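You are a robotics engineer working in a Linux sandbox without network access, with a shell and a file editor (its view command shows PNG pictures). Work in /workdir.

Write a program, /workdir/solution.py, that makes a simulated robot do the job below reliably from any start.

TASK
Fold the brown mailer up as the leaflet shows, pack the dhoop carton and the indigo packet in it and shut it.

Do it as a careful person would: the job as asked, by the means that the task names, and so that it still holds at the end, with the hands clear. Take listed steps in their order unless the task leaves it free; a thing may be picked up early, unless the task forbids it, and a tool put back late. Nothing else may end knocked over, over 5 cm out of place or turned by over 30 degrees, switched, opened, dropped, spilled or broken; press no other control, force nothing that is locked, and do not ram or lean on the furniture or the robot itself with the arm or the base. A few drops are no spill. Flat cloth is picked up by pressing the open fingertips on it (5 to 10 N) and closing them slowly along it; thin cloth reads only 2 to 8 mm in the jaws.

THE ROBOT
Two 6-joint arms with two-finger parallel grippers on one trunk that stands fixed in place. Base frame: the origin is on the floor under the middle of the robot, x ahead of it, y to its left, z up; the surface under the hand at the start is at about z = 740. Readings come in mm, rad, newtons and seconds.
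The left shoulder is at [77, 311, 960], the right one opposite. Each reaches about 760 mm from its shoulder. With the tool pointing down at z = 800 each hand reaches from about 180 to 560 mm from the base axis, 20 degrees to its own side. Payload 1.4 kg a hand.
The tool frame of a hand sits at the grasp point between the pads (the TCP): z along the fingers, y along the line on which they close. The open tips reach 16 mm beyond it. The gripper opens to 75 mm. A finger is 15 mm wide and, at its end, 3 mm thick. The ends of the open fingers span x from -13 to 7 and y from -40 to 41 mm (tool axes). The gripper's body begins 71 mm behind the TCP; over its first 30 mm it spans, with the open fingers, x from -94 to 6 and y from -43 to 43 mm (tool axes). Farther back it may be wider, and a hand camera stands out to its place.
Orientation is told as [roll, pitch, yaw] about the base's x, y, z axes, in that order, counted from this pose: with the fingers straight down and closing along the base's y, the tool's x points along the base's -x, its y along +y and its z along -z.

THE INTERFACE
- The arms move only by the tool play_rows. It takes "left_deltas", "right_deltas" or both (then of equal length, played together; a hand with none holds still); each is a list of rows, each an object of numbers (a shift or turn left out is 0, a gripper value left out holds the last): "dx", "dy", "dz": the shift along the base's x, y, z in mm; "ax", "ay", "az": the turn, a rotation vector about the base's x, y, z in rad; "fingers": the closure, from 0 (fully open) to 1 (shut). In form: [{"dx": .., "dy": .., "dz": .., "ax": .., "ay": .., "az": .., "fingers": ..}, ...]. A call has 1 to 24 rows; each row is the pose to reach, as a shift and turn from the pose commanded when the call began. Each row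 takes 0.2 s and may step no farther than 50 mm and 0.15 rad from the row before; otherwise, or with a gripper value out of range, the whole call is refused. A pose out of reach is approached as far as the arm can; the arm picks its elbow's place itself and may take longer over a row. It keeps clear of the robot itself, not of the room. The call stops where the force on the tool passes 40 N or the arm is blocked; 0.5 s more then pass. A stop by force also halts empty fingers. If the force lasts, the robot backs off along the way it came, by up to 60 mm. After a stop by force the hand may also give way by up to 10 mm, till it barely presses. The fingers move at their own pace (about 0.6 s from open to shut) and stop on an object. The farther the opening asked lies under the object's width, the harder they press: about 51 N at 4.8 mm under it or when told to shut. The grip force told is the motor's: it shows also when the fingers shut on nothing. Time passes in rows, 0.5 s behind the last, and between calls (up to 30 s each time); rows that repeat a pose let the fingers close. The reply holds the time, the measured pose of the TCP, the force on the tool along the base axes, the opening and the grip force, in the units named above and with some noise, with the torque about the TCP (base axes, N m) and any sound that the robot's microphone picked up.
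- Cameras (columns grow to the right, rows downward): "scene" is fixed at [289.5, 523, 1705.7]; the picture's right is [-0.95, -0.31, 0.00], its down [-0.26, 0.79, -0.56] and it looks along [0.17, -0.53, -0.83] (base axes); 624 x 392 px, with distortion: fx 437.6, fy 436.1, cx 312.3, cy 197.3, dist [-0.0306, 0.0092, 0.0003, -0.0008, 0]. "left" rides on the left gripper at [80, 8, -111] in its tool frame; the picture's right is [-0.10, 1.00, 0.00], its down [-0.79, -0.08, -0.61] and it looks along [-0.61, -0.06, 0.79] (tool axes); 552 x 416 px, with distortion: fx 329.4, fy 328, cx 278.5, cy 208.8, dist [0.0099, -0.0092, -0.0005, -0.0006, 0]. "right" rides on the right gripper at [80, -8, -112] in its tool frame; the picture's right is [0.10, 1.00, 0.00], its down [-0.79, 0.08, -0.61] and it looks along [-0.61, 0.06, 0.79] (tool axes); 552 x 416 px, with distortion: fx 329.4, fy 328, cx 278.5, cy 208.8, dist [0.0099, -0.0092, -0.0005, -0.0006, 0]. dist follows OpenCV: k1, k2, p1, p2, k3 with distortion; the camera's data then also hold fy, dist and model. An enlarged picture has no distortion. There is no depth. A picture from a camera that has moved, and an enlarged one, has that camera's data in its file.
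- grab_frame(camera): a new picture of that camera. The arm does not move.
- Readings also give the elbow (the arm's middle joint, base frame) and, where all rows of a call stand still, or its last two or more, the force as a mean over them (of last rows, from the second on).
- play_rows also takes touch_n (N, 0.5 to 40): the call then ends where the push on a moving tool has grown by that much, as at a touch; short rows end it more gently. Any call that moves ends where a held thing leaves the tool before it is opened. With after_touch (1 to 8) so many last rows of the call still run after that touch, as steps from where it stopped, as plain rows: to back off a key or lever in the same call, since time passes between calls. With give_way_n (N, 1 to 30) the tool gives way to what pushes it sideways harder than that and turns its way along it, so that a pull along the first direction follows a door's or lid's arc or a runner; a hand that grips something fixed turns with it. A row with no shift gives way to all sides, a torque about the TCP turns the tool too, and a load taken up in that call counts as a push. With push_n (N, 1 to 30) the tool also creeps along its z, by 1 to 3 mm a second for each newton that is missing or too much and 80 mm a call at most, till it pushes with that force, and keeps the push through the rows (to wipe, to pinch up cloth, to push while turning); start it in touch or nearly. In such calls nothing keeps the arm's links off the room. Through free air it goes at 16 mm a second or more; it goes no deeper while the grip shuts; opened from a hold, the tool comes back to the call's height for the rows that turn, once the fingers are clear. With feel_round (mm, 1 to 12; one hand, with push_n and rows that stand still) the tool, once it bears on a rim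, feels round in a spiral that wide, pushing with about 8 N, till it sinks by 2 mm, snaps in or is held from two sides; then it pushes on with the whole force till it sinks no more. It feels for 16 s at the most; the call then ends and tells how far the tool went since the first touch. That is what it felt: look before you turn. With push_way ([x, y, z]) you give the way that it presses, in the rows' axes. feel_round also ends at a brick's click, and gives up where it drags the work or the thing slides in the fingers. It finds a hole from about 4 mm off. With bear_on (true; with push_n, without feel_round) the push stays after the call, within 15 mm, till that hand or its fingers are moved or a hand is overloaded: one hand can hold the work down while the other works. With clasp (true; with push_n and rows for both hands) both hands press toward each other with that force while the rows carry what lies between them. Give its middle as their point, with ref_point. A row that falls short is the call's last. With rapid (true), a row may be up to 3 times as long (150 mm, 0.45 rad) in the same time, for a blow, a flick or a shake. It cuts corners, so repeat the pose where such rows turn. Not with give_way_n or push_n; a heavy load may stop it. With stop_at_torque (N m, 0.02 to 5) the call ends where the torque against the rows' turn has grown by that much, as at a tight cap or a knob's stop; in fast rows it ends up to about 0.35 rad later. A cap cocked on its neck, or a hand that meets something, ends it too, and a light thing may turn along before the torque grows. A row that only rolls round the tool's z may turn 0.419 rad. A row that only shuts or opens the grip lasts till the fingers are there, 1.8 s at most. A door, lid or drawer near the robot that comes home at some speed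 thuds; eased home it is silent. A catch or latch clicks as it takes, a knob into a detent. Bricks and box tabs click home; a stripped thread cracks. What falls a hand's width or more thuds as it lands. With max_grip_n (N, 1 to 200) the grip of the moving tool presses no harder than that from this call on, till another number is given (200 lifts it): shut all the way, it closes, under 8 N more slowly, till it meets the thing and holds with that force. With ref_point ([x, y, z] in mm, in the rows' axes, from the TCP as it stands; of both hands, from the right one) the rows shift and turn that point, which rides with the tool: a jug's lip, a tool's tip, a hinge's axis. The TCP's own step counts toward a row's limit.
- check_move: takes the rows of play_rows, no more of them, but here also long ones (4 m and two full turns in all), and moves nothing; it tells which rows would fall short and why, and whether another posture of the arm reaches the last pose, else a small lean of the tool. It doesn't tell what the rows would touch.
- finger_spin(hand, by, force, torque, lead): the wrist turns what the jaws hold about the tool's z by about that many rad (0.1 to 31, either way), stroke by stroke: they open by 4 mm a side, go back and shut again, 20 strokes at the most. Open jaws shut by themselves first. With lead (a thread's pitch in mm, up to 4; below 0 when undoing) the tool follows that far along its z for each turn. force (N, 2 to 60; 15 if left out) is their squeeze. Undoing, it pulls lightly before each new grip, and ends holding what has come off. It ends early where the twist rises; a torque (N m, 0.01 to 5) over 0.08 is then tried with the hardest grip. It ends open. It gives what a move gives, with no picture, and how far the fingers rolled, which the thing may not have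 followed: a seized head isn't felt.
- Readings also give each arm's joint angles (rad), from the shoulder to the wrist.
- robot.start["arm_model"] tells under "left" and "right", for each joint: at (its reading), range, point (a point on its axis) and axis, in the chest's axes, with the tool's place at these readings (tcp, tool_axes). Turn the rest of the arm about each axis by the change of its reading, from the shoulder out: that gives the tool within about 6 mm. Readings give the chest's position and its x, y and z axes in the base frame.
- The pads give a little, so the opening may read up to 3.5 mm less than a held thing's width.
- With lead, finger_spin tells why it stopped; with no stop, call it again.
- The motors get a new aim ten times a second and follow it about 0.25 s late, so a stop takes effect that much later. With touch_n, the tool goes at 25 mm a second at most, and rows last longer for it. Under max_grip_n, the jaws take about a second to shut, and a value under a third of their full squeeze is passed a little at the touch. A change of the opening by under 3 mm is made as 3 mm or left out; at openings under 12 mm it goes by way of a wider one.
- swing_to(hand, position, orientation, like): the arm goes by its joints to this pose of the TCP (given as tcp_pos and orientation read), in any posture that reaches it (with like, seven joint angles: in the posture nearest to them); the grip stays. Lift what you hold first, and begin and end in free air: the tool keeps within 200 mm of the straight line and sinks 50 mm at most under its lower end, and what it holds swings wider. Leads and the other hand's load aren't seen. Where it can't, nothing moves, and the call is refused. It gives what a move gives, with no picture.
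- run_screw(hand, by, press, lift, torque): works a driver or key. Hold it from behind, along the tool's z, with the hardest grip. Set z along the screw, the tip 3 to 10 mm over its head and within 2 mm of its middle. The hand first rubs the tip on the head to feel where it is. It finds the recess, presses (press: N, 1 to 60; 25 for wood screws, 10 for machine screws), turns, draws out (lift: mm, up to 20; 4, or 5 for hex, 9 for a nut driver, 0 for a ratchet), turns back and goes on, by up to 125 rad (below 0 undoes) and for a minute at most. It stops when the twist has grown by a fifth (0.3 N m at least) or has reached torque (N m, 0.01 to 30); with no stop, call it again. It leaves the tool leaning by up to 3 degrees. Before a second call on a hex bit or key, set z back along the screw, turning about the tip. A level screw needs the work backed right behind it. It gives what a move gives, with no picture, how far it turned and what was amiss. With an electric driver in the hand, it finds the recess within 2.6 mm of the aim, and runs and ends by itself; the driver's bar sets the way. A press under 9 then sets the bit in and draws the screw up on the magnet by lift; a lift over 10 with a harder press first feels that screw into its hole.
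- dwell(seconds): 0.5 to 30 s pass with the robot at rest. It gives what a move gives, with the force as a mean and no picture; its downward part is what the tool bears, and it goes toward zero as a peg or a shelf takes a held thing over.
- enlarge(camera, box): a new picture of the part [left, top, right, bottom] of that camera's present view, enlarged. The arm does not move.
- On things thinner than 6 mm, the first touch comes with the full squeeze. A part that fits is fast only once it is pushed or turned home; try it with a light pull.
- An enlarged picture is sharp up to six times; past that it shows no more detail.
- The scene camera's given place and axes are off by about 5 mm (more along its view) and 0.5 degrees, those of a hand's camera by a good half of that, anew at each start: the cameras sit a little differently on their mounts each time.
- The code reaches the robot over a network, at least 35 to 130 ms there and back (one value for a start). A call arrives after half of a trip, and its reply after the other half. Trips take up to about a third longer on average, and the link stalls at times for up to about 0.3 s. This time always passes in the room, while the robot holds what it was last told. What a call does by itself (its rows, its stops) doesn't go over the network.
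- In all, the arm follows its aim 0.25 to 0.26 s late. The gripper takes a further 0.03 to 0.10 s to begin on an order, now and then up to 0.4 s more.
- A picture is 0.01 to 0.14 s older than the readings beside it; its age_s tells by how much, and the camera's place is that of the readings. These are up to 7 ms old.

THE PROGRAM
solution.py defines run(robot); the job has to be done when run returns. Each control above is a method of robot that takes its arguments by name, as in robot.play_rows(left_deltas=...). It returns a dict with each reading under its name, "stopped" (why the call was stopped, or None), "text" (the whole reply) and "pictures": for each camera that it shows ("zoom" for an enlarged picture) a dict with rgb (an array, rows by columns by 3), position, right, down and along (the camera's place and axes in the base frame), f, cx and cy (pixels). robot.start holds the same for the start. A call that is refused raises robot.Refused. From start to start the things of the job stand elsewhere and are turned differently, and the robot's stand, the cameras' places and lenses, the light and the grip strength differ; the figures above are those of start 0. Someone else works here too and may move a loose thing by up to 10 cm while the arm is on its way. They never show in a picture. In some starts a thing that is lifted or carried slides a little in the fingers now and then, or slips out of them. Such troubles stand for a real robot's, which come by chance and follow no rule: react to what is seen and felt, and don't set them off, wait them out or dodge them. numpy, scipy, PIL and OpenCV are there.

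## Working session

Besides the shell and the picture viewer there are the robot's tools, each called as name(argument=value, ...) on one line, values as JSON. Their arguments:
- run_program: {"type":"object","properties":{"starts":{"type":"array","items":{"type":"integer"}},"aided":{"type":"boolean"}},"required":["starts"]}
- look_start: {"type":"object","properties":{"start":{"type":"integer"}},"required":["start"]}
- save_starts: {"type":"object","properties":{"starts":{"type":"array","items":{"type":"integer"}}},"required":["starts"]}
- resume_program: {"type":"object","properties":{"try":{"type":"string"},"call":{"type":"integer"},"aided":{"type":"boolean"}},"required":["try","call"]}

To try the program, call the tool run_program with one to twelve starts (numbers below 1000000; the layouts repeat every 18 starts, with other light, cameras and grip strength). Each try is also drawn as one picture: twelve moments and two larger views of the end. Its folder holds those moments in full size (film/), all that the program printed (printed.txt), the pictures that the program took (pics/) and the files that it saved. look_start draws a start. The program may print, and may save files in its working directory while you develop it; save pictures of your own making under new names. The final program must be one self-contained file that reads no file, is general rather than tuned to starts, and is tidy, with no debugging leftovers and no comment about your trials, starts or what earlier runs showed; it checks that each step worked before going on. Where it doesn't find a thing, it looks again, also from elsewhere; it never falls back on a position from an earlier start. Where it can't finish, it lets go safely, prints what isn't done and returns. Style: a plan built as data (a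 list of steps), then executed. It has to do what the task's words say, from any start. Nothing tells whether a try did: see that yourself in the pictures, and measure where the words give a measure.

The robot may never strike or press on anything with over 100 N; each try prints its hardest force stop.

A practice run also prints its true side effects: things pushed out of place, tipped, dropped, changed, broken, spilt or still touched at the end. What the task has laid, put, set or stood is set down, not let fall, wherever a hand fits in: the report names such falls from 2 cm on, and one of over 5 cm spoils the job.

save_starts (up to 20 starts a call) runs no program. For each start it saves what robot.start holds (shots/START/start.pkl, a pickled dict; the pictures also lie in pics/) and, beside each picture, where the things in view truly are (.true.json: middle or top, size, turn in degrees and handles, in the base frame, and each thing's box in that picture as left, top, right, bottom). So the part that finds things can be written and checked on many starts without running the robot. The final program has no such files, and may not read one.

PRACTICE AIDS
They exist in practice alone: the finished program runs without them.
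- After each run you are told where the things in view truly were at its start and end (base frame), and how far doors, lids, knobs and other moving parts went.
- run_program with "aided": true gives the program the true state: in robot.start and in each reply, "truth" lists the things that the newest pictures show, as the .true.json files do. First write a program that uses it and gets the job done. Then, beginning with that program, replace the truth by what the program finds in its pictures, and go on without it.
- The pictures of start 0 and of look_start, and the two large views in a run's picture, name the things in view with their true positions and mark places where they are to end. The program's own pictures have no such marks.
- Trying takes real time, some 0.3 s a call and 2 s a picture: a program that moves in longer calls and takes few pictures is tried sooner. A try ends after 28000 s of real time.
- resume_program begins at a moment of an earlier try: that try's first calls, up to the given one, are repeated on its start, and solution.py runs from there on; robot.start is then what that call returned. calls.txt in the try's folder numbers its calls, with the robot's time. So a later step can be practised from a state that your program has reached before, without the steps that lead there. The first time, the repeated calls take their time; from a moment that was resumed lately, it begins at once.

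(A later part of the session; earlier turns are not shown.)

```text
truly, parts that move: brown mailer left inner wall turns from 90 (shut) to 0 (open) degrees: 0 at the start, 0 to 109.8 on the way, 91.2 at the end; brown mailer right inner wall turns from 90 (shut) to 0 (open) degrees: 0 at the start, 0 to 106.7 on the way, 90.5 at the end; brown mailer left lid wing turns from 90 (shut) to 0 (open) degrees: 0 at the start, -3.9 to 158.9 on the way, 97.4 at the end; brown mailer left wall top turns from 90 (shut) to 0 (open) degrees: 0 at the start, -1.2 to 90.6 on the way, 88.1 at the end; brown mailer left back ear turns from 90 (shut) to 0 (open) degrees: 0 at the start, -14.7 to 145 on the way, 89.5 at the end; brown mailer right wall top turns from 90 (shut) to 0 (open) degrees: 0 at the start, 0 to 90 on the way, 88.8 at the end; brown mailer left outer wall turns from 90 (shut) to 0 (open) degrees: -0 at the start, -4.5 to 90.4 on the way, 89.6 at the end; brown mailer back wall turns from 90 (shut) to 0 (open) degrees: -0 at the start, -0.1 to 143.2 on the way, 91.2 at the end

start 177: the program ran to its end; ended at 760 s after 405 calls; force stops 0; side effects: none; picture: runs/143_start177/film.png
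truly, at the start (base frame, mm): brown mailer middle [327.0, 25.0, 741.0], turned -65.0 degrees; dhoop carton middle [308.0, 367.0, 749.0], turned 95.0 degrees; brown mailer inside top [331.0, 27.0, 743.0], turned -65.0 degrees; indigo packet middle [534.0, -221.0, 751.0], turned -108.0 degrees; brown mailer left inner wall middle [245.0, 205.0, 741.0], turned to 0.0 degrees (shut 90.0, open 0.0); brown mailer right inner wall middle [409.0, -154.0, 741.0], turned to 0.0 degrees (shut 90.0, open 0.0); brown mailer left wall top middle [260.0, 173.0, 741.0], turned to 0.0 degrees (shut 90.0, open 0.0); brown mailer right wall top middle [395.0, -122.0, 741.0], turned to 0.0 degrees (shut 90.0, open 0.0); yellow t-shirt middle [444.0, -760.0, 742.0], its own corners (two of the hem, then the upper outer ends) [[239.0, -911.0, 742.0], [240.0, -610.0, 743.0], [546.0, -530.0, 743.0], [546.0, -991.0, 743.0]], the middle of its top edge [625.0, -760.0, 742.0], 100% lying open; brown mailer left back ear middle [359.0, 166.0, 741.0], turned to 0.0 degrees (shut 90.0, open 0.0); brown mailer left outer wall middle [275.0, 140.0, 741.0], turned to -0.0 degrees (shut 90.0, open 0.0); brown mailer left lid wing middle [444.0, 195.0, 741.0], turned to 0.0 degrees (shut 90.0, open 0.0); brown mailer right outer wall middle [380.0, -89.0, 741.0], turned to -0.0 degrees (shut 90.0, open 0.0)
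truly, at the end (base frame, mm): brown mailer middle [442.0, -3.0, 741.0], turned -89.0 degrees; brown mailer right wall top middle [445.0, -93.0, 807.0], turned to 88.8 degrees (shut 90.0, open 0.0); brown mailer left wall top middle [440.0, 87.0, 807.0], turned to 88.2 degrees (shut 90.0, open 0.0); brown mailer right lid wing middle [445.0, -84.0, 780.0], turned to 93.5 degrees (shut 90.0, open 0.0); brown mailer left lid wing middle [442.0, 77.0, 780.0], turned to 95.6 degrees (shut 90.0, open 0.0); brown mailer right front ear middle [413.0, -94.0, 773.0], turned to 89.5 degrees (shut 90.0, open 0.0); brown mailer lid middle [443.0, -3.0, 804.0], turned to 91.3 degrees (shut 90.0, open 0.0); brown mailer right inner wall middle [444.0, -89.0, 775.0], turned to 90.6 degrees (shut 90.0, open 0.0); brown mailer right outer wall middle [445.0, -97.0, 774.0], turned to 89.6 degrees (shut 90.0, open 0.0); brown mailer left inner wall middle [440.0, 83.0, 775.0], turned to 91.2 degrees (shut 90.0, open 0.0); brown mailer left outer wall middle [440.0, 90.0, 774.0], turned to 89.6 degrees (shut 90.0, open 0.0); brown mailer left front ear middle [408.0, 86.0, 773.0], turned to 89.5 degrees (shut 90.0, open 0.0); brown mailer front wall middle [385.0, -4.0, 774.0], turned to 89.2 degrees (shut 90.0, open 0.0); brown mailer tuck flap middle [388.0, -4.0, 773.0], turned to 88.3 degrees (shut 90.0, open 0.0); brown mailer back wall middle [498.0, -2.0, 774.0], turned to 91.1 degrees (shut 90.0, open 0.0); mailer leaflet middle [784.0, 35.0, 873.0], turned -89.0 degrees
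truly, parts that move: brown mailer left inner wall turns from 90 (shut) to 0 (open) degrees: 0 at the start, 0 to 110.7 on the way, 91.2 at the end; brown mailer right inner wall turns from 90 (shut) to 0 (open) degrees: 0 at the start, 0 to 106.2 on the way, 90.6 at the end; brown mailer left wall top turns from 90 (shut) to 0 (open) degrees: 0 at the start, -0.4 to 96.6 on the way, 88.2 at the end; brown mailer right wall top turns from 90 (shut) to 0 (open) degrees: 0 at the start, 0 to 91 on the way, 88.8 at the end; brown mailer left back ear turns from 90 (shut) to 0 (open) degrees: 0 at the start, -14.9 to 144.8 on the way, 89.5 at the end; brown mailer left outer wall turns from 90 (shut) to 0 (open) degrees: -0 at the start, -5.1 to 90.4 on the way, 89.6 at the end; brown mailer left lid wing turns from 90 (shut) to 0 (open) degrees: 0 at the start, -2.9 to 148 on the way, 95.6 at the end; brown mailer right outer wall turns from 90 (shut) to 0 (open) degrees: -0 at the start, -5.1 to 90.5 on the way, 89.6 at the end

start 178: the program ran to its end; ended at 878 s after 461 calls; force stops 0; side effects: none; picture: runs/143_start178/film.png
truly, at the start (base frame, mm): brown mailer middle [361.0, -9.0, 741.0], turned -59.0 degrees; dhoop carton middle [348.0, 294.0, 749.0], turned -9.0 degrees; brown mailer inside top [364.0, -7.0, 743.0], turned -59.0 degrees; indigo packet middle [407.0, -253.0, 751.0], turned -74.0 degrees; brown mailer left wall top middle [277.0, 130.0, 741.0], turned to 0.0 degrees (shut 90.0, open 0.0); brown mailer left outer wall middle [296.0, 99.0, 741.0], turned to -0.0 degrees (shut 90.0, open 0.0); brown mailer left inner wall middle [259.0, 160.0, 741.0], turned to 0.0 degrees (shut 90.0, open 0.0); brown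 mailer front wall middle [285.0, -55.0, 741.0], turned to 0.0 degrees (shut 90.0, open 0.0); brown mailer left back ear middle [377.0, 135.0, 741.0], turned to 0.0 degrees (shut 90.0, open 0.0); brown mailer right front ear middle [345.0, -153.0, 741.0], turned to -0.0 degrees (shut 90.0, open 0.0); brown mailer left front ear middle [227.0, 44.0, 741.0], turned to -0.0 degrees (shut 90.0, open 0.0); brown mailer left lid wing middle [458.0, 173.0, 741.0], turned to 0.0 degrees (shut 90.0, open 0.0); brown mailer back wall middle [437.0, 37.0, 741.0], turned to -0.0 degrees (shut 90.0, open 0.0); brown mailer right outer wall middle [426.0, -117.0, 741.0], turned to -0.0 degrees (shut 90.0, open 0.0); brown mailer right wall top middle [445.0, -148.0, 741.0], turned to 0.0 degrees (shut 90.0, open 0.0); brown mailer lid middle [512.0, 82.0, 741.0], turned to -0.0 degrees (shut 90.0, open 0.0)
truly, at the end (base frame, mm): brown mailer middle [439.0, -2.0, 741.0], turned -85.0 degrees; brown mailer left wall top middle [431.0, 87.0, 807.0], turned to 88.4 degrees (shut 90.0, open 0.0); brown mailer right wall top middle [447.0, -92.0, 807.0], turned to 89.5 degrees (shut 90.0, open 0.0); brown mailer left lid wing middle [433.0, 77.0, 780.0], turned to 95.6 degrees (shut 90.0, open 0.0); brown mailer right lid wing middle [448.0, -83.0, 780.0], turned to 93.0 degrees (shut 90.0, open 0.0); brown mailer lid middle [440.0, -2.0, 804.0], turned to 91.3 degrees (shut 90.0, open 0.0); brown mailer right front ear middle [416.0, -95.0, 773.0], turned to 89.5 degrees (shut 90.0, open 0.0); brown mailer left inner wall middle [431.0, 84.0, 775.0], turned to 90.9 degrees (shut 90.0, open 0.0); brown mailer left outer wall middle [431.0, 91.0, 774.0], turned to 89.6 degrees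 (shut 90.0, open 0.0); brown mailer left front ear middle [399.0, 84.0, 773.0], turned to 89.5 degrees (shut 90.0, open 0.0); brown mailer right inner wall middle [447.0, -88.0, 775.0], turned to 89.8 degrees (shut 90.0, open 0.0); brown mailer right outer wall middle [448.0, -96.0, 774.0], turned to 89.6 degrees (shut 90.0, open 0.0); brown mailer front wall middle [383.0, -8.0, 774.0], turned to 89.2 degrees (shut 90.0, open 0.0); brown mailer tuck flap middle [386.0, -7.0, 773.0], turned to 88.3 degrees (shut 90.0, open 0.0); brown mailer back wall middle [495.0, 3.0, 774.0], turned to 91.1 degrees (shut 90.0, open 0.0); mailer leaflet middle [747.0, 16.0, 873.0], turned -91.0 degrees
truly, parts that move: brown mailer left wall top turns from 90 (shut) to 0 (open) degrees: 0 at the start, 0 to 96.1 on the way, 88.4 at the end; brown mailer left outer wall turns from 90 (shut) to 0 (open) degrees: -0 at the start, -5.1 to 90.4 on the way, 89.6 at the end; brown mailer left inner wall turns from 90 (shut) to 0 (open) degrees: 0 at the start, 0 to 109.9 on the way, 90.9 at the end; brown mailer front wall turns from 90 (shut) to 0 (open) degrees: 0 at the start, -1.3 to 139.1 on the way, 89.2 at the end; brown mailer left back ear turns from 90 (shut) to 0 (open) degrees: 0 at the start, -14 to 144.4 on the way, 89.5 at the end; brown mailer right front ear turns from 90 (shut) to 0 (open) degrees: -0 at the start, -6.3 to 145.2 on the way, 89.5 at the end; brown mailer left front ear turns from 90 (shut) to 0 (open) degrees: -0 at the start, -6.3 to 145.2 on the way, 89.5 at the end; brown mailer left lid wing turns from 90 (shut) to 0 (open) degrees: 0 at the start, -3.5 to 153.6 on the way, 95.6 at the end

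start 179: the program ran to its end; ended at 787 s after 423 calls; force stops 0; side effects: none; picture: runs/143_start179/film.png
truly, at the start (base frame, mm): brown mailer middle [380.0, 66.0, 741.0], turned -121.0 degrees; dhoop carton middle [471.0, 373.0, 749.0], turned -153.0 degrees; brown mailer inside top [384.0, 64.0, 743.0], turned -121.0 degrees; indigo packet middle [461.0, -221.0, 751.0], turned 45.0 degrees; brown mailer left front ear middle [365.0, 210.0, 741.0], turned to -0.0 degrees (shut 90.0, open 0.0); brown mailer left wall top middle [465.0, 204.0, 741.0], turned to 0.0 degrees (shut 90.0, open 0.0); brown mailer left outer wall middle [446.0, 174.0, 741.0], turned to -0.0 degrees (shut 90.0, open 0.0); brown mailer left inner wall middle [483.0, 234.0, 741.0], turned to 0.0 degrees (shut 90.0, open 0.0); brown mailer front wall middle [305.0, 112.0, 741.0], turned to 0.0 degrees (shut 90.0, open 0.0); brown mailer left back ear middle [515.0, 119.0, 741.0], turned to 0.0 degrees (shut 90.0, open 0.0); brown mailer back wall middle [456.0, 20.0, 741.0], turned to -0.0 degrees (shut 90.0, open 0.0); brown mailer right front ear middle [246.0, 14.0, 741.0], turned to -0.0 degrees (shut 90.0, open 0.0); yellow t-shirt middle [494.0, -760.0, 742.0], its own corners (two of the hem, then the upper outer ends) [[289.0, -911.0, 742.0], [290.0, -610.0, 743.0], [596.0, -530.0, 743.0], [596.0, -991.0, 743.0]], the middle of its top edge [675.0, -760.0, 742.0], 100% lying open; brown mailer right outer wall middle [315.0, -41.0, 741.0], turned to -0.0 degrees (shut 90.0, open 0.0); brown mailer left lid wing middle [586.0, 64.0, 741.0], turned to 0.0 degrees (shut 90.0, open 0.0); brown mailer right wall top middle [296.0, -72.0, 741.0],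 turned to 0.0 degrees (shut 90.0, open 0.0)
truly, at the end (base frame, mm): brown mailer middle [439.0, -7.0, 741.0], turned -89.0 degrees; brown mailer left wall top middle [437.0, 83.0, 807.0], turned to 88.4 degrees (shut 90.0, open 0.0); brown mailer right wall top middle [441.0, -97.0, 807.0], turned to 89.3 degrees (shut 90.0, open 0.0); brown mailer left lid wing middle [439.0, 72.0, 780.0], turned to 96.3 degrees (shut 90.0, open 0.0); brown mailer right lid wing middle [442.0, -88.0, 780.0], turned to 93.4 degrees (shut 90.0, open 0.0); brown mailer left front ear middle [406.0, 82.0, 773.0], turned to 89.5 degrees (shut 90.0, open 0.0); brown mailer right front ear middle [410.0, -98.0, 773.0], turned to 89.5 degrees (shut 90.0, open 0.0); brown mailer left inner wall middle [438.0, 79.0, 775.0], turned to 91.0 degrees (shut 90.0, open 0.0); brown mailer left outer wall middle [437.0, 86.0, 774.0], turned to 89.6 degrees (shut 90.0, open 0.0); brown mailer lid middle [440.0, -7.0, 804.0], turned to 91.3 degrees (shut 90.0, open 0.0); brown mailer right inner wall middle [441.0, -93.0, 775.0], turned to 90.1 degrees (shut 90.0, open 0.0); brown mailer right outer wall middle [441.0, -101.0, 774.0], turned to 89.6 degrees (shut 90.0, open 0.0); brown mailer front wall middle [382.0, -8.0, 774.0], turned to 89.2 degrees (shut 90.0, open 0.0); brown mailer tuck flap middle [386.0, -8.0, 773.0], turned to 88.4 degrees (shut 90.0, open 0.0); brown mailer back wall middle [495.0, -6.0, 774.0], turned to 91.1 degrees (shut 90.0, open 0.0); mailer leaflet middle [820.0, 31.0, 873.0], turned -95.0 degrees
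truly, parts that move: brown mailer left front ear turns from 90 (shut) to 0 (open) degrees: -0 at the start, -6.3 to 145 on the way, 89.5 at the end; brown mailer left wall top turns from 90 (shut) to 0 (open) degrees: 0 at the start, -0.2 to 96.4 on the way, 88.4 at the end; brown mailer left outer wall turns from 90 (shut) to 0 (open) degrees: -0 at the start, -5.2 to 90.4 on the way, 89.6 at the end; brown mailer left inner wall turns from 90 (shut) to 0 (open) degrees: 0 at the start, 0 to 109.4 on the way, 91 at the end; brown mailer front wall turns from 90 (shut) to 0 (open) degrees: 0 at the start, -1.2 to 139.1 on the way, 89.2 at the end; brown mailer left back ear turns from 90 (shut) to 0 (open) degrees: 0 at the start, -15 to 145 on the way, 89.5 at the end; brown mailer back wall turns from 90 (shut) to 0 (open) degrees: -0 at the start, -0.3 to 143.3 on the way, 91.1 at the end; brown mailer right front ear turns from 90 (shut) to 0 (open) degrees: -0 at the start, -6.3 to 145.1 on the way, 89.5 at the end

start 180: the program ran to its end; ended at 841 s after 452 calls; force stops 0; side effects: none; picture: runs/143_start180/film.png
truly, at the start (base frame, mm): brown mailer middle [413.0, -31.0, 741.0], turned -110.0 degrees; dhoop carton middle [397.0, 266.0, 749.0], turned -153.0 degrees; brown mailer inside top [417.0, -32.0, 743.0], turned -110.0 degrees; indigo packet middle [637.0, -256.0, 751.0], turned -96.0 degrees; brown mailer right inner wall middle [345.0, -216.0, 741.0], turned to 0.0 degrees (shut 90.0, open 0.0); brown mailer right wall top middle [358.0, -183.0, 741.0], turned to 0.0 degrees (shut 90.0, open 0.0); brown mailer right outer wall middle [370.0, -149.0, 741.0], turned to -0.0 degrees (shut 90.0, open 0.0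); brown mailer left front ear middle [370.0, 107.0, 741.0], turned to -0.0 degrees (shut 90.0, open 0.0); brown mailer right front ear middle [291.0, -109.0, 741.0], turned to -0.0 degrees (shut 90.0, open 0.0); brown mailer right back ear middle [456.0, -169.0, 741.0], turned to 0.0 degrees (shut 90.0, open 0.0); brown mailer front wall middle [330.0, -1.0, 741.0], turned to 0.0 degrees (shut 90.0, open 0.0); brown mailer left outer wall middle [456.0, 87.0, 741.0], turned to -0.0 degrees (shut 90.0, open 0.0); brown mailer left wall top middle [468.0, 121.0, 741.0], turned to 0.0 degrees (shut 90.0, open 0.0); brown mailer left inner wall middle [480.0, 154.0, 741.0], turned to 0.0 degrees (shut 90.0, open 0.0); brown mailer right lid wing middle [543.0, -191.0, 741.0], turned to 0.0 degrees (shut 90.0, open 0.0); brown mailer back wall middle [497.0, -62.0, 741.0], turned to -0.0 degrees (shut 90.0, open 0.0)
truly, at the end (base frame, mm): brown mailer middle [458.0, -16.0, 741.0], turned -75.0 degrees; brown mailer left wall top middle [435.0, 71.0, 807.0], turned to 88.1 degrees (shut 90.0, open 0.0); brown mailer right wall top middle [481.0, -103.0, 807.0], turned to 89.5 degrees (shut 90.0, open 0.0); brown mailer left lid wing middle [439.0, 62.0, 780.0], turned to 95.1 degrees (shut 90.0, open 0.0); brown mailer lid middle [458.0, -16.0, 804.0], turned to 91.3 degrees (shut 90.0, open 0.0); brown mailer right lid wing middle [479.0, -94.0, 780.0], turned to 92.2 degrees (shut 90.0, open 0.0); brown mailer right front ear middle [450.0, -111.0, 773.0], turned to 89.5 degrees (shut 90.0, open 0.0); brown mailer left outer wall middle [434.0, 75.0, 774.0], turned to 89.6 degrees (shut 90.0, open 0.0); brown mailer left inner wall middle [436.0, 68.0, 775.0],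 turned to 91.3 degrees (shut 90.0, open 0.0); brown mailer right inner wall middle [480.0, -100.0, 775.0], turned to 89.9 degrees (shut 90.0, open 0.0); brown mailer right outer wall middle [481.0, -107.0, 774.0], turned to 89.6 degrees (shut 90.0, open 0.0); brown mailer front wall middle [403.0, -30.0, 774.0], turned to 89.2 degrees (shut 90.0, open 0.0); brown mailer tuck flap middle [406.0, -30.0, 773.0], turned to 88.4 degrees (shut 90.0, open 0.0); brown mailer back wall middle [512.0, -2.0, 774.0], turned to 91.2 degrees (shut 90.0, open 0.0); mailer leaflet middle [841.0, 19.0, 873.0], turned -89.0 degrees
truly, parts that move: brown mailer right inner wall turns from 90 (shut) to 0 (open) degrees: 0 at the start, 0 to 100.5 on the way, 89.9 at the end; brown mailer right wall top turns from 90 (shut) to 0 (open) degrees: 0 at the start, 0 to 97.3 on the way, 89.5 at the end; brown mailer right outer wall turns from 90 (shut) to 0 (open) degrees: -0 at the start, -5.8 to 90.5 on the way, 89.6 at the end; brown mailer left front ear turns from 90 (shut) to 0 (open) degrees: -0 at the start, -6.4 to 144.3 on the way, 89.5 at the end; brown mailer right front ear turns from 90 (shut) to 0 (open) degrees: -0 at the start, -6.4 to 145.2 on the way, 89.5 at the end; brown mailer right back ear turns from 90 (shut) to 0 (open) degrees: 0 at the start, -13.3 to 144.8 on the way, 89.5 at the end; brown mailer front wall turns from 90 (shut) to 0 (open) degrees: 0 at the start, -1.4 to 139.2 on the way, 89.2 at the end; brown mailer left outer wall turns from 90 (shut) to 0 (open) degrees: -0 at the start, -5.7 to 90.4 on the way, 89.6 at the end

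start 181: the program ran to its end; ended at 930 s after 533 calls; force stops 0; side effects: none; picture: runs/143_start181/film.png
truly, at the start (base frame, mm): brown mailer middle [332.0, 98.0, 741.0], turned -103.0 degrees; dhoop carton middle [603.0, 239.0, 749.0], turned 90.0 degrees; brown mailer inside top [336.0, 97.0, 743.0], turned -103.0 degrees; indigo packet middle [561.0, -287.0, 751.0], turned -27.0 degrees; brown mailer left inner wall middle [377.0, 290.0, 741.0], turned to 0.0 degrees (shut 90.0, open 0.0); brown mailer left wall top middle [369.0, 256.0, 741.0], turned to 0.0 degrees (shut 90.0, open 0.0); brown mailer left front ear middle [273.0, 231.0, 741.0], turned to -0.0 degrees (shut 90.0, open 0.0); brown mailer left outer wall middle [361.0, 221.0, 741.0], turned to -0.0 degrees (shut 90.0, open 0.0); brown mailer right inner wall middle [286.0, -93.0, 741.0], turned to 0.0 degrees (shut 90.0, open 0.0); yellow t-shirt middle [444.0, -760.0, 742.0], its own corners (two of the hem, then the upper outer ends) [[239.0, -911.0, 742.0], [240.0, -610.0, 743.0], [546.0, -530.0, 743.0], [546.0, -991.0, 743.0]], the middle of its top edge [625.0, -760.0, 742.0], 100% lying open; brown mailer left back ear middle [444.0, 190.0, 741.0], turned to 0.0 degrees (shut 90.0, open 0.0)
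truly, at the end (base frame, mm): brown mailer middle [407.0, 77.0, 742.0], turned -52.0 degrees; dhoop carton middle [403.0, 79.0, 752.0], turned -54.0 degrees; brown mailer inside top [410.0, 80.0, 743.0], turned -52.0 degrees; indigo packet middle [410.0, 77.0, 772.0], turned 127.0 degrees; brown mailer right lid wing middle [454.0, 12.0, 822.0], turned to 93.0 degrees (shut 90.0, open 0.0); brown mailer left lid wing middle [352.0, 169.0, 843.0], turned to -6.3 degrees (shut 90.0, open 0.0); brown mailer right wall top middle [462.0, 6.0, 807.0], turned to 88.7 degrees (shut 90.0, open 0.0); brown mailer right outer wall middle [464.0, 3.0, 774.0], turned to 89.6 degrees (shut 90.0, open 0.0); brown mailer left wall top middle [351.0, 149.0, 806.0], turned to 95.0 degrees (shut 90.0, open 0.0); brown mailer tuck flap middle [359.0, 41.0, 871.0], turned to 44.1 degrees (shut 90.0, open 0.0); brown mailer lid middle [416.0, 85.0, 840.0], turned to 51.0 degrees (shut 90.0, open 0.0); brown mailer left outer wall middle [349.0, 151.0, 774.0], turned to 89.6 degrees (shut 90.0, open 0.0); brown mailer front wall middle [362.0, 43.0, 774.0], turned to 89.6 degrees (shut 90.0, open 0.0); brown mailer back wall middle [451.0, 112.0, 774.0], turned to 91.0 degrees (shut 90.0, open 0.0); mailer leaflet middle [777.0, 19.0, 873.0], turned -87.0 degrees
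truly, parts that move: brown mailer left inner wall turns from 90 (shut) to 0 (open) degrees: 0 at the start, 0 to 111 on the way, 85.2 at the end; brown mailer left wall top turns from 90 (shut) to 0 (open) degrees: 0 at the start, 0 to 97.9 on the way, 95 at the end; brown mailer left front ear turns from 90 (shut) to 0 (open) degrees: -0 at the start, -6.7 to 145.2 on the way, 89.5 at the end; brown mailer left outer wall turns from 90 (shut) to 0 (open) degrees: -0 at the start, -5.3 to 90.5 on the way, 89.6 at the end; brown mailer right inner wall turns from 90 (shut) to 0 (open) degrees: 0 at the start, 0 to 110.9 on the way, 90.7 at the end; brown mailer left back ear turns from 90 (shut) to 0 (open) degrees: 0 at the start, -17 to 144.5 on the way, 89.5 at the end; brown mailer back wall turns from 90 (shut) to 0 (open) degrees: -0 at the start, -0 to 143.8 on the way, 91 at the end; brown mailer front wall turns from 90 (shut) to 0 (open) degrees: 0 at the start, -1.2 to 139.5 on the way, 89.6 at the end

start 182: the program ran to its end; ended at 923 s after 506 calls; force stops 0; side effects: none; picture: runs/143_start182/film.png
truly, at the start (base frame, mm): brown mailer middle [345.0, 46.0, 741.0], turned -83.0 degrees; dhoop carton middle [416.0, 356.0, 749.0], turned -131.0 degrees; brown mailer inside top [349.0, 46.0, 743.0], turned -83.0 degrees; indigo packet middle [522.0, -187.0, 751.0], turned -137.0 degrees; brown mailer left inner wall middle [320.0, 241.0, 741.0], turned to 0.0 degrees (shut 90.0, open 0.0); brown mailer left wall top middle [324.0, 206.0, 741.0], turned to 0.0 degrees (shut 90.0, open 0.0); brown mailer left outer wall middle [329.0, 171.0, 741.0], turned to -0.0 degrees (shut 90.0, open 0.0); brown mailer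 left front ear middle [243.0, 149.0, 741.0], turned to -0.0 degrees (shut 90.0, open 0.0); brown mailer left back ear middle [417.0, 171.0, 741.0], turned to 0.0 degrees (shut 90.0, open 0.0); brown mailer left lid wing middle [506.0, 173.0, 741.0], turned to 0.0 degrees (shut 90.0, open 0.0); brown mailer front wall middle [257.0, 34.0, 741.0], turned to 0.0 degrees (shut 90.0, open 0.0); brown mailer back wall middle [433.0, 57.0, 741.0], turned to -0.0 degrees (shut 90.0, open 0.0); brown mailer lid middle [520.0, 68.0, 741.0], turned to -0.0 degrees (shut 90.0, open 0.0); yellow t-shirt middle [444.0, -810.0, 742.0], its own corners (two of the hem, then the upper outer ends) [[239.0, -961.0, 742.0], [240.0, -660.0, 743.0], [546.0, -580.0, 743.0], [546.0, -1041.0, 743.0]], the middle of its top edge [624.0, -810.0, 742.0], 100% lying open; brown mailer right inner wall middle [370.0, -150.0, 741.0], turned to 0.0 degrees (shut 90.0, open 0.0); brown mailer right outer wall middle [361.0, -79.0, 741.0], turned to -0.0 degrees (shut 90.0, open 0.0)
truly, at the end (base frame, mm): brown mailer middle [454.0, 6.0, 741.0], turned -87.0 degrees; brown mailer left wall top middle [449.0, 96.0, 807.0], turned to 88.9 degrees (shut 90.0, open 0.0); brown mailer right wall top middle [459.0, -84.0, 807.0], turned to 88.7 degrees (shut 90.0, open 0.0); brown mailer left lid wing middle [451.0, 85.0, 780.0], turned to 96.9 degrees (shut 90.0, open 0.0); brown mailer right lid wing middle [460.0, -74.0, 780.0], turned to 93.8 degrees (shut 90.0, open 0.0); brown mailer right front ear middle [427.0, -86.0, 773.0], turned to 89.5 degrees (shut 90.0, open 0.0); brown mailer left outer wall middle [449.0, 99.0, 774.0], turned to 89.6 degrees (shut 90.0, open 0.0); brown mailer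 left inner wall middle [449.0, 92.0, 775.0], turned to 90.5 degrees (shut 90.0, open 0.0); brown mailer lid middle [454.0, 6.0, 804.0], turned to 91.3 degrees (shut 90.0, open 0.0); brown mailer right inner wall middle [459.0, -81.0, 775.0], turned to 90.7 degrees (shut 90.0, open 0.0); brown mailer right outer wall middle [459.0, -88.0, 774.0], turned to 89.6 degrees (shut 90.0, open 0.0); brown mailer left front ear middle [417.0, 94.0, 773.0], turned to 89.5 degrees (shut 90.0, open 0.0); brown mailer front wall middle [397.0, 3.0, 774.0], turned to 89.3 degrees (shut 90.0, open 0.0); brown mailer tuck flap middle [400.0, 3.0, 773.0], turned to 88.3 degrees (shut 90.0, open 0.0); brown mailer back wall middle [510.0, 9.0, 774.0], turned to 91.1 degrees (shut 90.0, open 0.0); mailer leaflet middle [781.0, 30.0, 873.0], turned -94.0 degrees
truly, parts that move: brown mailer left inner wall turns from 90 (shut) to 0 (open) degrees: 0 at the start, 0 to 107.4 on the way, 90.5 at the end; brown mailer left wall top turns from 90 (shut) to 0 (open) degrees: 0 at the start, -0.5 to 94.4 on the way, 88.9 at the end; brown mailer left outer wall turns from 90 (shut) to 0 (open) degrees: -0 at the start, -5 to 90.4 on the way, 89.6 at the end; brown mailer left front ear turns from 90 (shut) to 0 (open) degrees: -0 at the start, -5.9 to 145.5 on the way, 89.5 at the end; brown mailer left back ear turns from 90 (shut) to 0 (open) degrees: 0 at the start, -14.4 to 144.8 on the way, 89.5 at the end; brown mailer left lid wing turns from 90 (shut) to 0 (open) degrees: 0 at the start, -2.7 to 158.5 on the way, 96.9 at the end; brown mailer front wall turns from 90 (shut) to 0 (open) degrees: 0 at the start, -1.3 to 138.9 on the way, 89.3 at the end; brown mailer back wall turns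 from 90 (shut) to 0 (open) degrees: -0 at the start, -0 to 143 on the way, 91.1 at the end

start 183: the program ran to its end; ended at 759 s after 403 calls; force stops 0; side effects: none; picture: runs/143_start183/film.png
truly, at the start (base frame, mm): brown mailer middle [452.0, 93.0, 741.0], turned -66.0 degrees; dhoop carton middle [499.0, 363.0, 749.0], turned -39.0 degrees; brown mailer inside top [455.0, 94.0, 743.0], turned -66.0 degrees; indigo packet middle [536.0, -344.0, 751.0], turned -102.0 degrees; brown mailer left inner wall middle [371.0, 273.0, 741.0], turned to 0.0 degrees (shut 90.0, open 0.0); brown mailer left wall top middle [386.0, 241.0, 741.0], turned to 0.0 degrees (shut 90.0, open 0.0); brown mailer left outer wall middle [400.0, 208.0, 741.0], turned to -0.0 degrees (shut 90.0, open 0.0); brown mailer left front ear middle [325.0, 162.0, 741.0], turned to -0.0 degrees (shut 90.0, open 0.0); brown mailer left back ear middle [485.0, 234.0, 741.0], turned to 0.0 degrees (shut 90.0, open 0.0)
truly, at the end (base frame, mm): brown mailer middle [433.0, -26.0, 741.0], turned -88.0 degrees; brown mailer left wall top middle [430.0, 64.0, 807.0], turned to 88.2 degrees (shut 90.0, open 0.0); brown mailer right wall top middle [436.0, -116.0, 807.0], turned to 88.8 degrees (shut 90.0, open 0.0); brown mailer right lid wing middle [437.0, -106.0, 780.0], turned to 93.7 degrees (shut 90.0, open 0.0); brown mailer left lid wing middle [432.0, 53.0, 780.0], turned to 95.9 degrees (shut 90.0, open 0.0); brown mailer lid middle [433.0, -26.0, 804.0], turned to 91.3 degrees (shut 90.0, open 0.0); brown mailer right front ear middle [404.0, -117.0, 773.0], turned to 89.5 degrees (shut 90.0, open 0.0); brown mailer left front ear middle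 [398.0, 63.0, 773.0], turned to 89.5 degrees (shut 90.0, open 0.0); brown mailer left inner wall middle [430.0, 60.0, 775.0], turned to 91.2 degrees (shut 90.0, open 0.0); brown mailer right inner wall middle [436.0, -112.0, 775.0], turned to 90.6 degrees (shut 90.0, open 0.0); brown mailer left outer wall middle [430.0, 67.0, 774.0], turned to 89.6 degrees (shut 90.0, open 0.0); brown mailer right outer wall middle [436.0, -120.0, 774.0], turned to 89.6 degrees (shut 90.0, open 0.0); brown mailer front wall middle [376.0, -28.0, 774.0], turned to 89.2 degrees (shut 90.0, open 0.0); brown mailer tuck flap middle [379.0, -28.0, 773.0], turned to 88.3 degrees (shut 90.0, open 0.0); brown mailer back wall middle [489.0, -24.0, 774.0], turned to 91.1 degrees (shut 90.0, open 0.0)
truly, parts that move: brown mailer left inner wall turns from 90 (shut) to 0 (open) degrees: 0 at the start, 0 to 106.8 on the way, 91.2 at the end; brown mailer left wall top turns from 90 (shut) to 0 (open) degrees: 0 at the start, -0.8 to 90.6 on the way, 88.2 at the end; brown mailer left outer wall turns from 90 (shut) to 0 (open) degrees: -0 at the start, -5.5 to 90.4 on the way, 89.6 at the end; brown mailer left front ear turns from 90 (shut) to 0 (open) degrees: -0 at the start, -5.9 to 145.9 on the way, 89.5 at the end; brown mailer left back ear turns from 90 (shut) to 0 (open) degrees: 0 at the start, -11.9 to 144.4 on the way, 89.5 at the end; brown mailer front wall turns from 90 (shut) to 0 (open) degrees: 0 at the start, -1.3 to 138.9 on the way, 89.2 at the end; brown mailer back wall turns from 90 (shut) to 0 (open) degrees: -0 at the start, -0.1 to 141.8 on the way, 91.1 at the end; brown mailer right front ear turns from 90 (shut) to 0 (open) degrees: -0 at the start, -5.9 to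 145 on the way, 89.5 at the end

start 184: the program ran to its end; ended at 792 s after 426 calls; force stops 0; side effects: none; picture: runs/143_start184/film.png
truly, at the start (base frame, mm): brown mailer middle [353.0, 71.0, 741.0], turned -109.0 degrees; dhoop carton middle [475.0, 373.0, 749.0], turned -53.0 degrees; brown mailer inside top [357.0, 70.0, 743.0], turned -109.0 degrees; indigo packet middle [353.0, -294.0, 751.0], turned -130.0 degrees; brown mailer right outer wall middle [312.0, -48.0, 741.0], turned to -0.0 degrees (shut 90.0, open 0.0); brown mailer right wall top middle [301.0, -82.0, 741.0], turned to 0.0 degrees (shut 90.0, open 0.0); brown mailer right front ear middle [233.0, -9.0, 741.0], turned to -0.0 degrees (shut 90.0, open 0.0); brown mailer right inner wall middle [289.0, -115.0, 741.0], turned to 0.0 degrees (shut 90.0, open 0.0); brown mailer right back ear middle [399.0, -66.0, 741.0], turned to 0.0 degrees (shut 90.0, open 0.0); brown mailer front wall middle [269.0, 100.0, 741.0], turned to 0.0 degrees (shut 90.0, open 0.0); brown mailer back wall middle [437.0, 42.0, 741.0], turned to -0.0 degrees (shut 90.0, open 0.0); brown mailer right lid wing middle [486.0, -86.0, 741.0], turned to 0.0 degrees (shut 90.0, open 0.0); brown mailer left front ear middle [308.0, 208.0, 741.0], turned to -0.0 degrees (shut 90.0, open 0.0); brown mailer lid middle [520.0, 14.0, 741.0], turned to -0.0 degrees (shut 90.0, open 0.0); brown mailer left outer wall middle [394.0, 190.0, 741.0], turned to -0.0 degrees (shut 90.0, open 0.0); brown mailer left back ear middle [473.0, 151.0, 741.0], turned to 0.0 degrees (shut 90.0, open 0.0)
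truly, at the end (base frame, mm): brown mailer middle [440.0, -14.0, 741.0], turned -87.0 degrees; brown mailer left wall top middle [435.0, 76.0, 807.0], turned to 88.0 degrees (shut 90.0, open 0.0); brown mailer right wall top middle [444.0, -104.0, 807.0], turned to 88.9 degrees (shut 90.0, open 0.0); brown mailer left lid wing middle [437.0, 66.0, 780.0], turned to 95.6 degrees (shut 90.0, open 0.0); brown mailer right lid wing middle [445.0, -94.0, 780.0], turned to 92.9 degrees (shut 90.0, open 0.0); brown mailer left inner wall middle [435.0, 72.0, 775.0], turned to 91.4 degrees (shut 90.0, open 0.0); brown mailer left outer wall middle [435.0, 80.0, 774.0], turned to 89.6 degrees (shut 90.0, open 0.0); brown mailer lid middle [440.0, -14.0, 804.0], turned to 91.3 degrees (shut 90.0, open 0.0); brown mailer left front ear middle [403.0, 75.0, 773.0], turned to 89.5 degrees (shut 90.0, open 0.0); brown mailer right front ear middle [412.0, -105.0, 773.0], turned to 89.5 degrees (shut 90.0, open 0.0); brown mailer right inner wall middle [444.0, -100.0, 775.0], turned to 90.4 degrees (shut 90.0, open 0.0); brown mailer right outer wall middle [444.0, -107.0, 774.0], turned to 89.6 degrees (shut 90.0, open 0.0); brown mailer front wall middle [383.0, -17.0, 774.0], turned to 89.2 degrees (shut 90.0, open 0.0); brown mailer tuck flap middle [386.0, -17.0, 773.0], turned to 88.3 degrees (shut 90.0, open 0.0); brown mailer back wall middle [495.0, -11.0, 774.0], turned to 91.1 degrees (shut 90.0, open 0.0); mailer leaflet middle [780.0, -2.0, 873.0], turned -90.0 degrees
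truly, parts that move: brown mailer right outer wall turns from 90 (shut) to 0 (open) degrees: -0 at the start, -5 to 90.5 on the way, 89.6 at the end; brown mailer right wall top turns from 90 (shut) to 0 (open) degrees: 0 at the start, 0 to 93.8 on the way, 88.9 at the end; brown mailer right front ear turns from 90 (shut) to 0 (open) degrees: -0 at the start, -6.5 to 145.2 on the way, 89.5 at the end; brown mailer right inner wall turns from 90 (shut) to 0 (open) degrees: 0 at the start, 0 to 107.8 on the way, 90.4 at the end; brown mailer right back ear turns from 90 (shut) to 0 (open) degrees: 0 at the start, -12.5 to 144.6 on the way, 89.5 at the end; brown mailer front wall turns from 90 (shut) to 0 (open) degrees: 0 at the start, -1.4 to 139.3 on the way, 89.2 at the end; brown mailer back wall turns from 90 (shut) to 0 (open) degrees: -0 at the start, -0.1 to 143.7 on the way, 91.1 at the end; brown mailer right lid wing turns from 90 (shut) to 0 (open) degrees: 0 at the start, -1.6 to 140.5 on the way, 92.9 at the end

start 185: the program ran to its end; ended at 776 s after 422 calls; force stops 0; side effects: none; picture: runs/143_start185/film.png
truly, at the start (base frame, mm): brown mailer middle [393.0, 37.0, 741.0], turned -84.0 degrees; dhoop carton middle [391.0, 367.0, 749.0], turned 173.0 degrees; brown mailer inside top [397.0, 38.0, 743.0], turned -84.0 degrees; indigo packet middle [427.0, -303.0, 751.0], turned -109.0 degrees; brown mailer right front ear middle [317.0, -86.0, 741.0], turned to -0.0 degrees (shut 90.0, open 0.0); brown mailer left outer wall middle [380.0, 162.0, 741.0], turned to -0.0 degrees (shut 90.0, open 0.0); brown mailer left wall top middle [376.0, 198.0, 741.0], turned to 0.0 degrees (shut 90.0, open 0.0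); brown mailer left inner wall middle [372.0, 233.0, 741.0], turned to 0.0 degrees (shut 90.0, open 0.0); brown mailer left front ear middle [294.0, 143.0, 741.0], turned to -0.0 degrees (shut 90.0, open 0.0); brown mailer right outer wall middle [406.0, -88.0, 741.0], turned to -0.0 degrees (shut 90.0, open 0.0); brown mailer right wall top middle [409.0, -124.0, 741.0], turned to 0.0 degrees (shut 90.0, open 0.0); brown mailer left back ear middle [468.0, 161.0, 741.0], turned to 0.0 degrees (shut 90.0, open 0.0); brown mailer right inner wall middle [413.0, -159.0, 741.0], turned to 0.0 degrees (shut 90.0, open 0.0); brown mailer front wall middle [304.0, 28.0, 741.0], turned to 0.0 degrees (shut 90.0, open 0.0); brown mailer back wall middle [481.0, 46.0, 741.0], turned to -0.0 degrees (shut 90.0, open 0.0); brown mailer right back ear middle [492.0, -68.0, 741.0], turned to 0.0 degrees (shut 90.0, open 0.0)
truly, at the end (base frame, mm): brown mailer middle [452.0, -5.0, 741.0], turned -77.0 degrees; brown mailer left wall top middle [431.0, 82.0, 807.0], turned to 88.2 degrees (shut 90.0, open 0.0); brown mailer right wall top middle [473.0, -93.0, 807.0], turned to 89.1 degrees (shut 90.0, open 0.0); brown mailer left lid wing middle [435.0, 72.0, 780.0], turned to 95.8 degrees (shut 90.0, open 0.0); brown mailer left outer wall middle [430.0, 86.0, 774.0], turned to 89.6 degrees (shut 90.0, open 0.0); brown mailer left inner wall middle [432.0, 79.0, 775.0], turned to 91.2 degrees (shut 90.0, open 0.0); brown mailer lid middle [452.0, -5.0, 804.0], turned to 91.3 degrees (shut 90.0, open 0.0); brown mailer right lid wing middle [472.0, -84.0, 780.0], turned to 93.0 degrees (shut 90.0, open 0.0); brown mailer right front ear middle [442.0, -100.0, 773.0], turned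 to 89.5 degrees (shut 90.0, open 0.0); brown mailer left front ear middle [400.0, 75.0, 773.0], turned to 89.5 degrees (shut 90.0, open 0.0); brown mailer right inner wall middle [472.0, -89.0, 775.0], turned to 90.3 degrees (shut 90.0, open 0.0); brown mailer right outer wall middle [474.0, -96.0, 774.0], turned to 89.6 degrees (shut 90.0, open 0.0); brown mailer front wall middle [397.0, -19.0, 774.0], turned to 89.2 degrees (shut 90.0, open 0.0); brown mailer tuck flap middle [399.0, -18.0, 773.0], turned to 88.3 degrees (shut 90.0, open 0.0); brown mailer back wall middle [506.0, 7.0, 774.0], turned to 91.1 degrees (shut 90.0, open 0.0); mailer leaflet middle [780.0, 82.0, 873.0], turned -85.0 degrees
truly, parts that move: brown mailer right front ear turns from 90 (shut) to 0 (open) degrees: -0 at the start, -6.6 to 145.4 on the way, 89.5 at the end; brown mailer left outer wall turns from 90 (shut) to 0 (open) degrees: -0 at the start, -5.4 to 90.4 on the way, 89.6 at the end; brown mailer left wall top turns from 90 (shut) to 0 (open) degrees: 0 at the start, -0.8 to 90.7 on the way, 88.2 at the end; brown mailer left inner wall turns from 90 (shut) to 0 (open) degrees: 0 at the start, 0 to 109.5 on the way, 91.2 at the end; brown mailer left front ear turns from 90 (shut) to 0 (open) degrees: -0 at the start, -6.6 to 144.7 on the way, 89.5 at the end; brown mailer right outer wall turns from 90 (shut) to 0 (open) degrees: -0 at the start, -5.3 to 90.4 on the way, 89.6 at the end; brown mailer right wall top turns from 90 (shut) to 0 (open) degrees: 0 at the start, -0.2 to 90.7 on the way, 89.1 at the end; brown mailer left back ear turns from 90 (shut) to 0 (open) degrees: 0 at the start, -15 to 144.9 on the way, 89.5 at the end
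```

```bash
cd /workdir && ./rep 143 | cut -c1-260; grep -n "^==\|^!!" runs/143_start181/log.txt | tail -20
```

```text
143_start174 shut the lid call 415 t=793 real 1561 end real 1655
   last 436 shut_lid q0.75 n420 err[4.9 0.4 -0.1] 434,-16,-0 y0.7 p0 r-0 F=89(-12) B=91(+6) L=91(-8) T=88(+12)(-5) lw=96(-4) lt=89 li=91(+15) rw=94 rt=89 ri=91(-8)
143_start175 shut the lid call 405 t=742 real 1490 end real 1575
   last 426 shut_lid q0.84 n498 err[2.4 1.2 0.2] 437,-4,-0 y-0.0 p0 r-0 F=89 L=91 T=88(-3) lw=96 lt=88 li=92(+17) rw=94 rt=89 ri=90
143_start176 shut the lid call 401 t=731 real 1516 end real 1608
   last 422 shut_lid q0.83 n490 err[2.1 1.0 0.4] 442,13,-0 y11.0 p0 r-0 F=89(+17) L=91 T=88(-3)(-4) lw=97(-3) lt=88(-4) li=91(+4) rw=94(+5) rt=89(+3) ri=90(+3)
143_start177 shut the lid call 381 t=711 real 1446 end real 1539
   last 405 shut_lid q0.82 n441 err[2.7 -0.3 0.3] 442,-3,-0 y1.3 p0 r-0 F=89 L=91(-5) T=88(+12)(-4) lw=96(+3) lt=88 li=91 rw=94(+7) rt=89(+3) ri=91
143_start178 shut the lid call 439 t=827 real 1588 end real 1681
   last 461 shut_lid q0.84 n513 err[2.5 -0.3 0.5] 439,-2,-0 y5.2 p0 r-0 F=89 L=91 T=88(+12)(-4) lw=96 lt=88(-3) li=91(+3)(+17) rw=93(+8) rt=90 ri=90(-6)
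143_start179 shut the lid call 401 t=740 real 1466 end real 1551
   last 423 shut_lid q0.85 n409 err[2.2 -2.3 0.2] 439,-7,-0 y1.1 p0 r-0 F=89 L=91(-6) T=88(+12)(-4) lw=96 lt=88(-3) li=91(+22) rw=93(+4) rt=89(-9) ri=90(-7)
143_start180 shut the lid call 430 t=794 real 1515 end real 1603
   last 452 shut_lid q0.83 n390 err[2.4 -0.6 -0.2] 458,-16,-0 y14.5 p0 r-0 F=89 B=91 L=91(-5) T=88(+10) lw=95 lt=88 li=91(+20) rw=92(+6) rt=90(-6) ri=90(-6)
143_start181 shut the lid call 404 t=774 real 1519 end real 1712
   @410 !! shut the lid: the tuck flap did not go in
   @450 !! shut the lid: the hands do not get on
   @489 !! shut the lid: the hands do not get on
   @529 !! shut the lid: the hands do not get on
   @529 !! Not done: shut the lid
   last 502 fold_wings/retake_wings q0.70 n342 err[1.5 0.7 0.1] 406,77,-0 y37.8 p0 r0 F=90(-4) B=91 L=51 T=44 lw=-6(+98) lt=95(-17) rw=93(-9) rt=89 ri=91
143_start182 shut the lid call 485 t=876 real 1655 end real 1744
   @72 !! see that the indigo packet is out of the way: the right hand holds 0.0 mm
   last 506 shut_lid q0.82 n470 err[1.7 -0.7 0.2] 454,6,-0 y3.3 p0 r0 F=89(+13) L=91(-4) lw=97(-5) lt=89 li=90(-4) rw=94(+5) rt=89 ri=91
143_start183 shut the lid call 382 t=714 real 1455 end real 1540
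   last 403 shut_lid q0.84 n431 err[2.2 -1.5 0.5] 433,-26,-0 y1.8 p0 r-0 F=89 L=91(-5) T=88(+12)(-3) lw=96 lt=88 li=91(+13) rw=94 rt=89 ri=91(+6)
143_start184 shut the lid call 404 t=745 real 1447 end real 1537
   last 426 shut_lid q0.82 n516 err[1.9 0.4 -0.1] 439,-14,-0 y2.9 p0 r-0 F=89 L=91 lw=96 lt=88(-3) li=91(+3)(-5) rw=93(+10) rt=89 ri=90(+5)
143_start185 shut the lid call 400 t=728 real 1422 end real 1518
   last 422 shut_lid q0.88 n423 err[1.6 1.0 0.1] 452,-6,-0 y13.4 p0 r-0 F=89 L=91 T=88(+11)(-4) lw=96 lt=88(-5) li=91(+16) rw=93(+6) rt=89(-4) ri=90(-5)
16:== crease the back wall call 88 t=149 real 215
18:== fold up the front wall call 95 t=172 real 270
21:== fold up the back wall call 110 t=211 real 368
24:== fold in the left back ear call 126 t=253 real 454
28:== fold in the left front ear call 144 t=297 real 540
31:== fold in the right back ear call 156 t=331 real 618
35:== fold in the right front ear call 176 t=378 real 723
38:== fold the left side wall call 188 t=412 real 792
45:== fold the right side wall call 255 t=525 real 1029
50:== bring the mailer to the middle call 308 t=616 real 1224
51:== pack the dhoop carton call 308 t=616 real 1224
57:== pack the indigo packet call 331 t=662 real 1277
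63:== fold the tuck flap call 353 t=705 real 1332
67:== fold the wings call 379 t=745 real 1430
93:== shut the lid call 404 t=774 real 1519
95:!! shut the lid: the tuck flap did not go in
127:!! shut the lid: the hands do not get on
159:!! shut the lid: the hands do not get on
191:!! shut the lid: the hands do not get on
192:!! Not done: shut the lid
```

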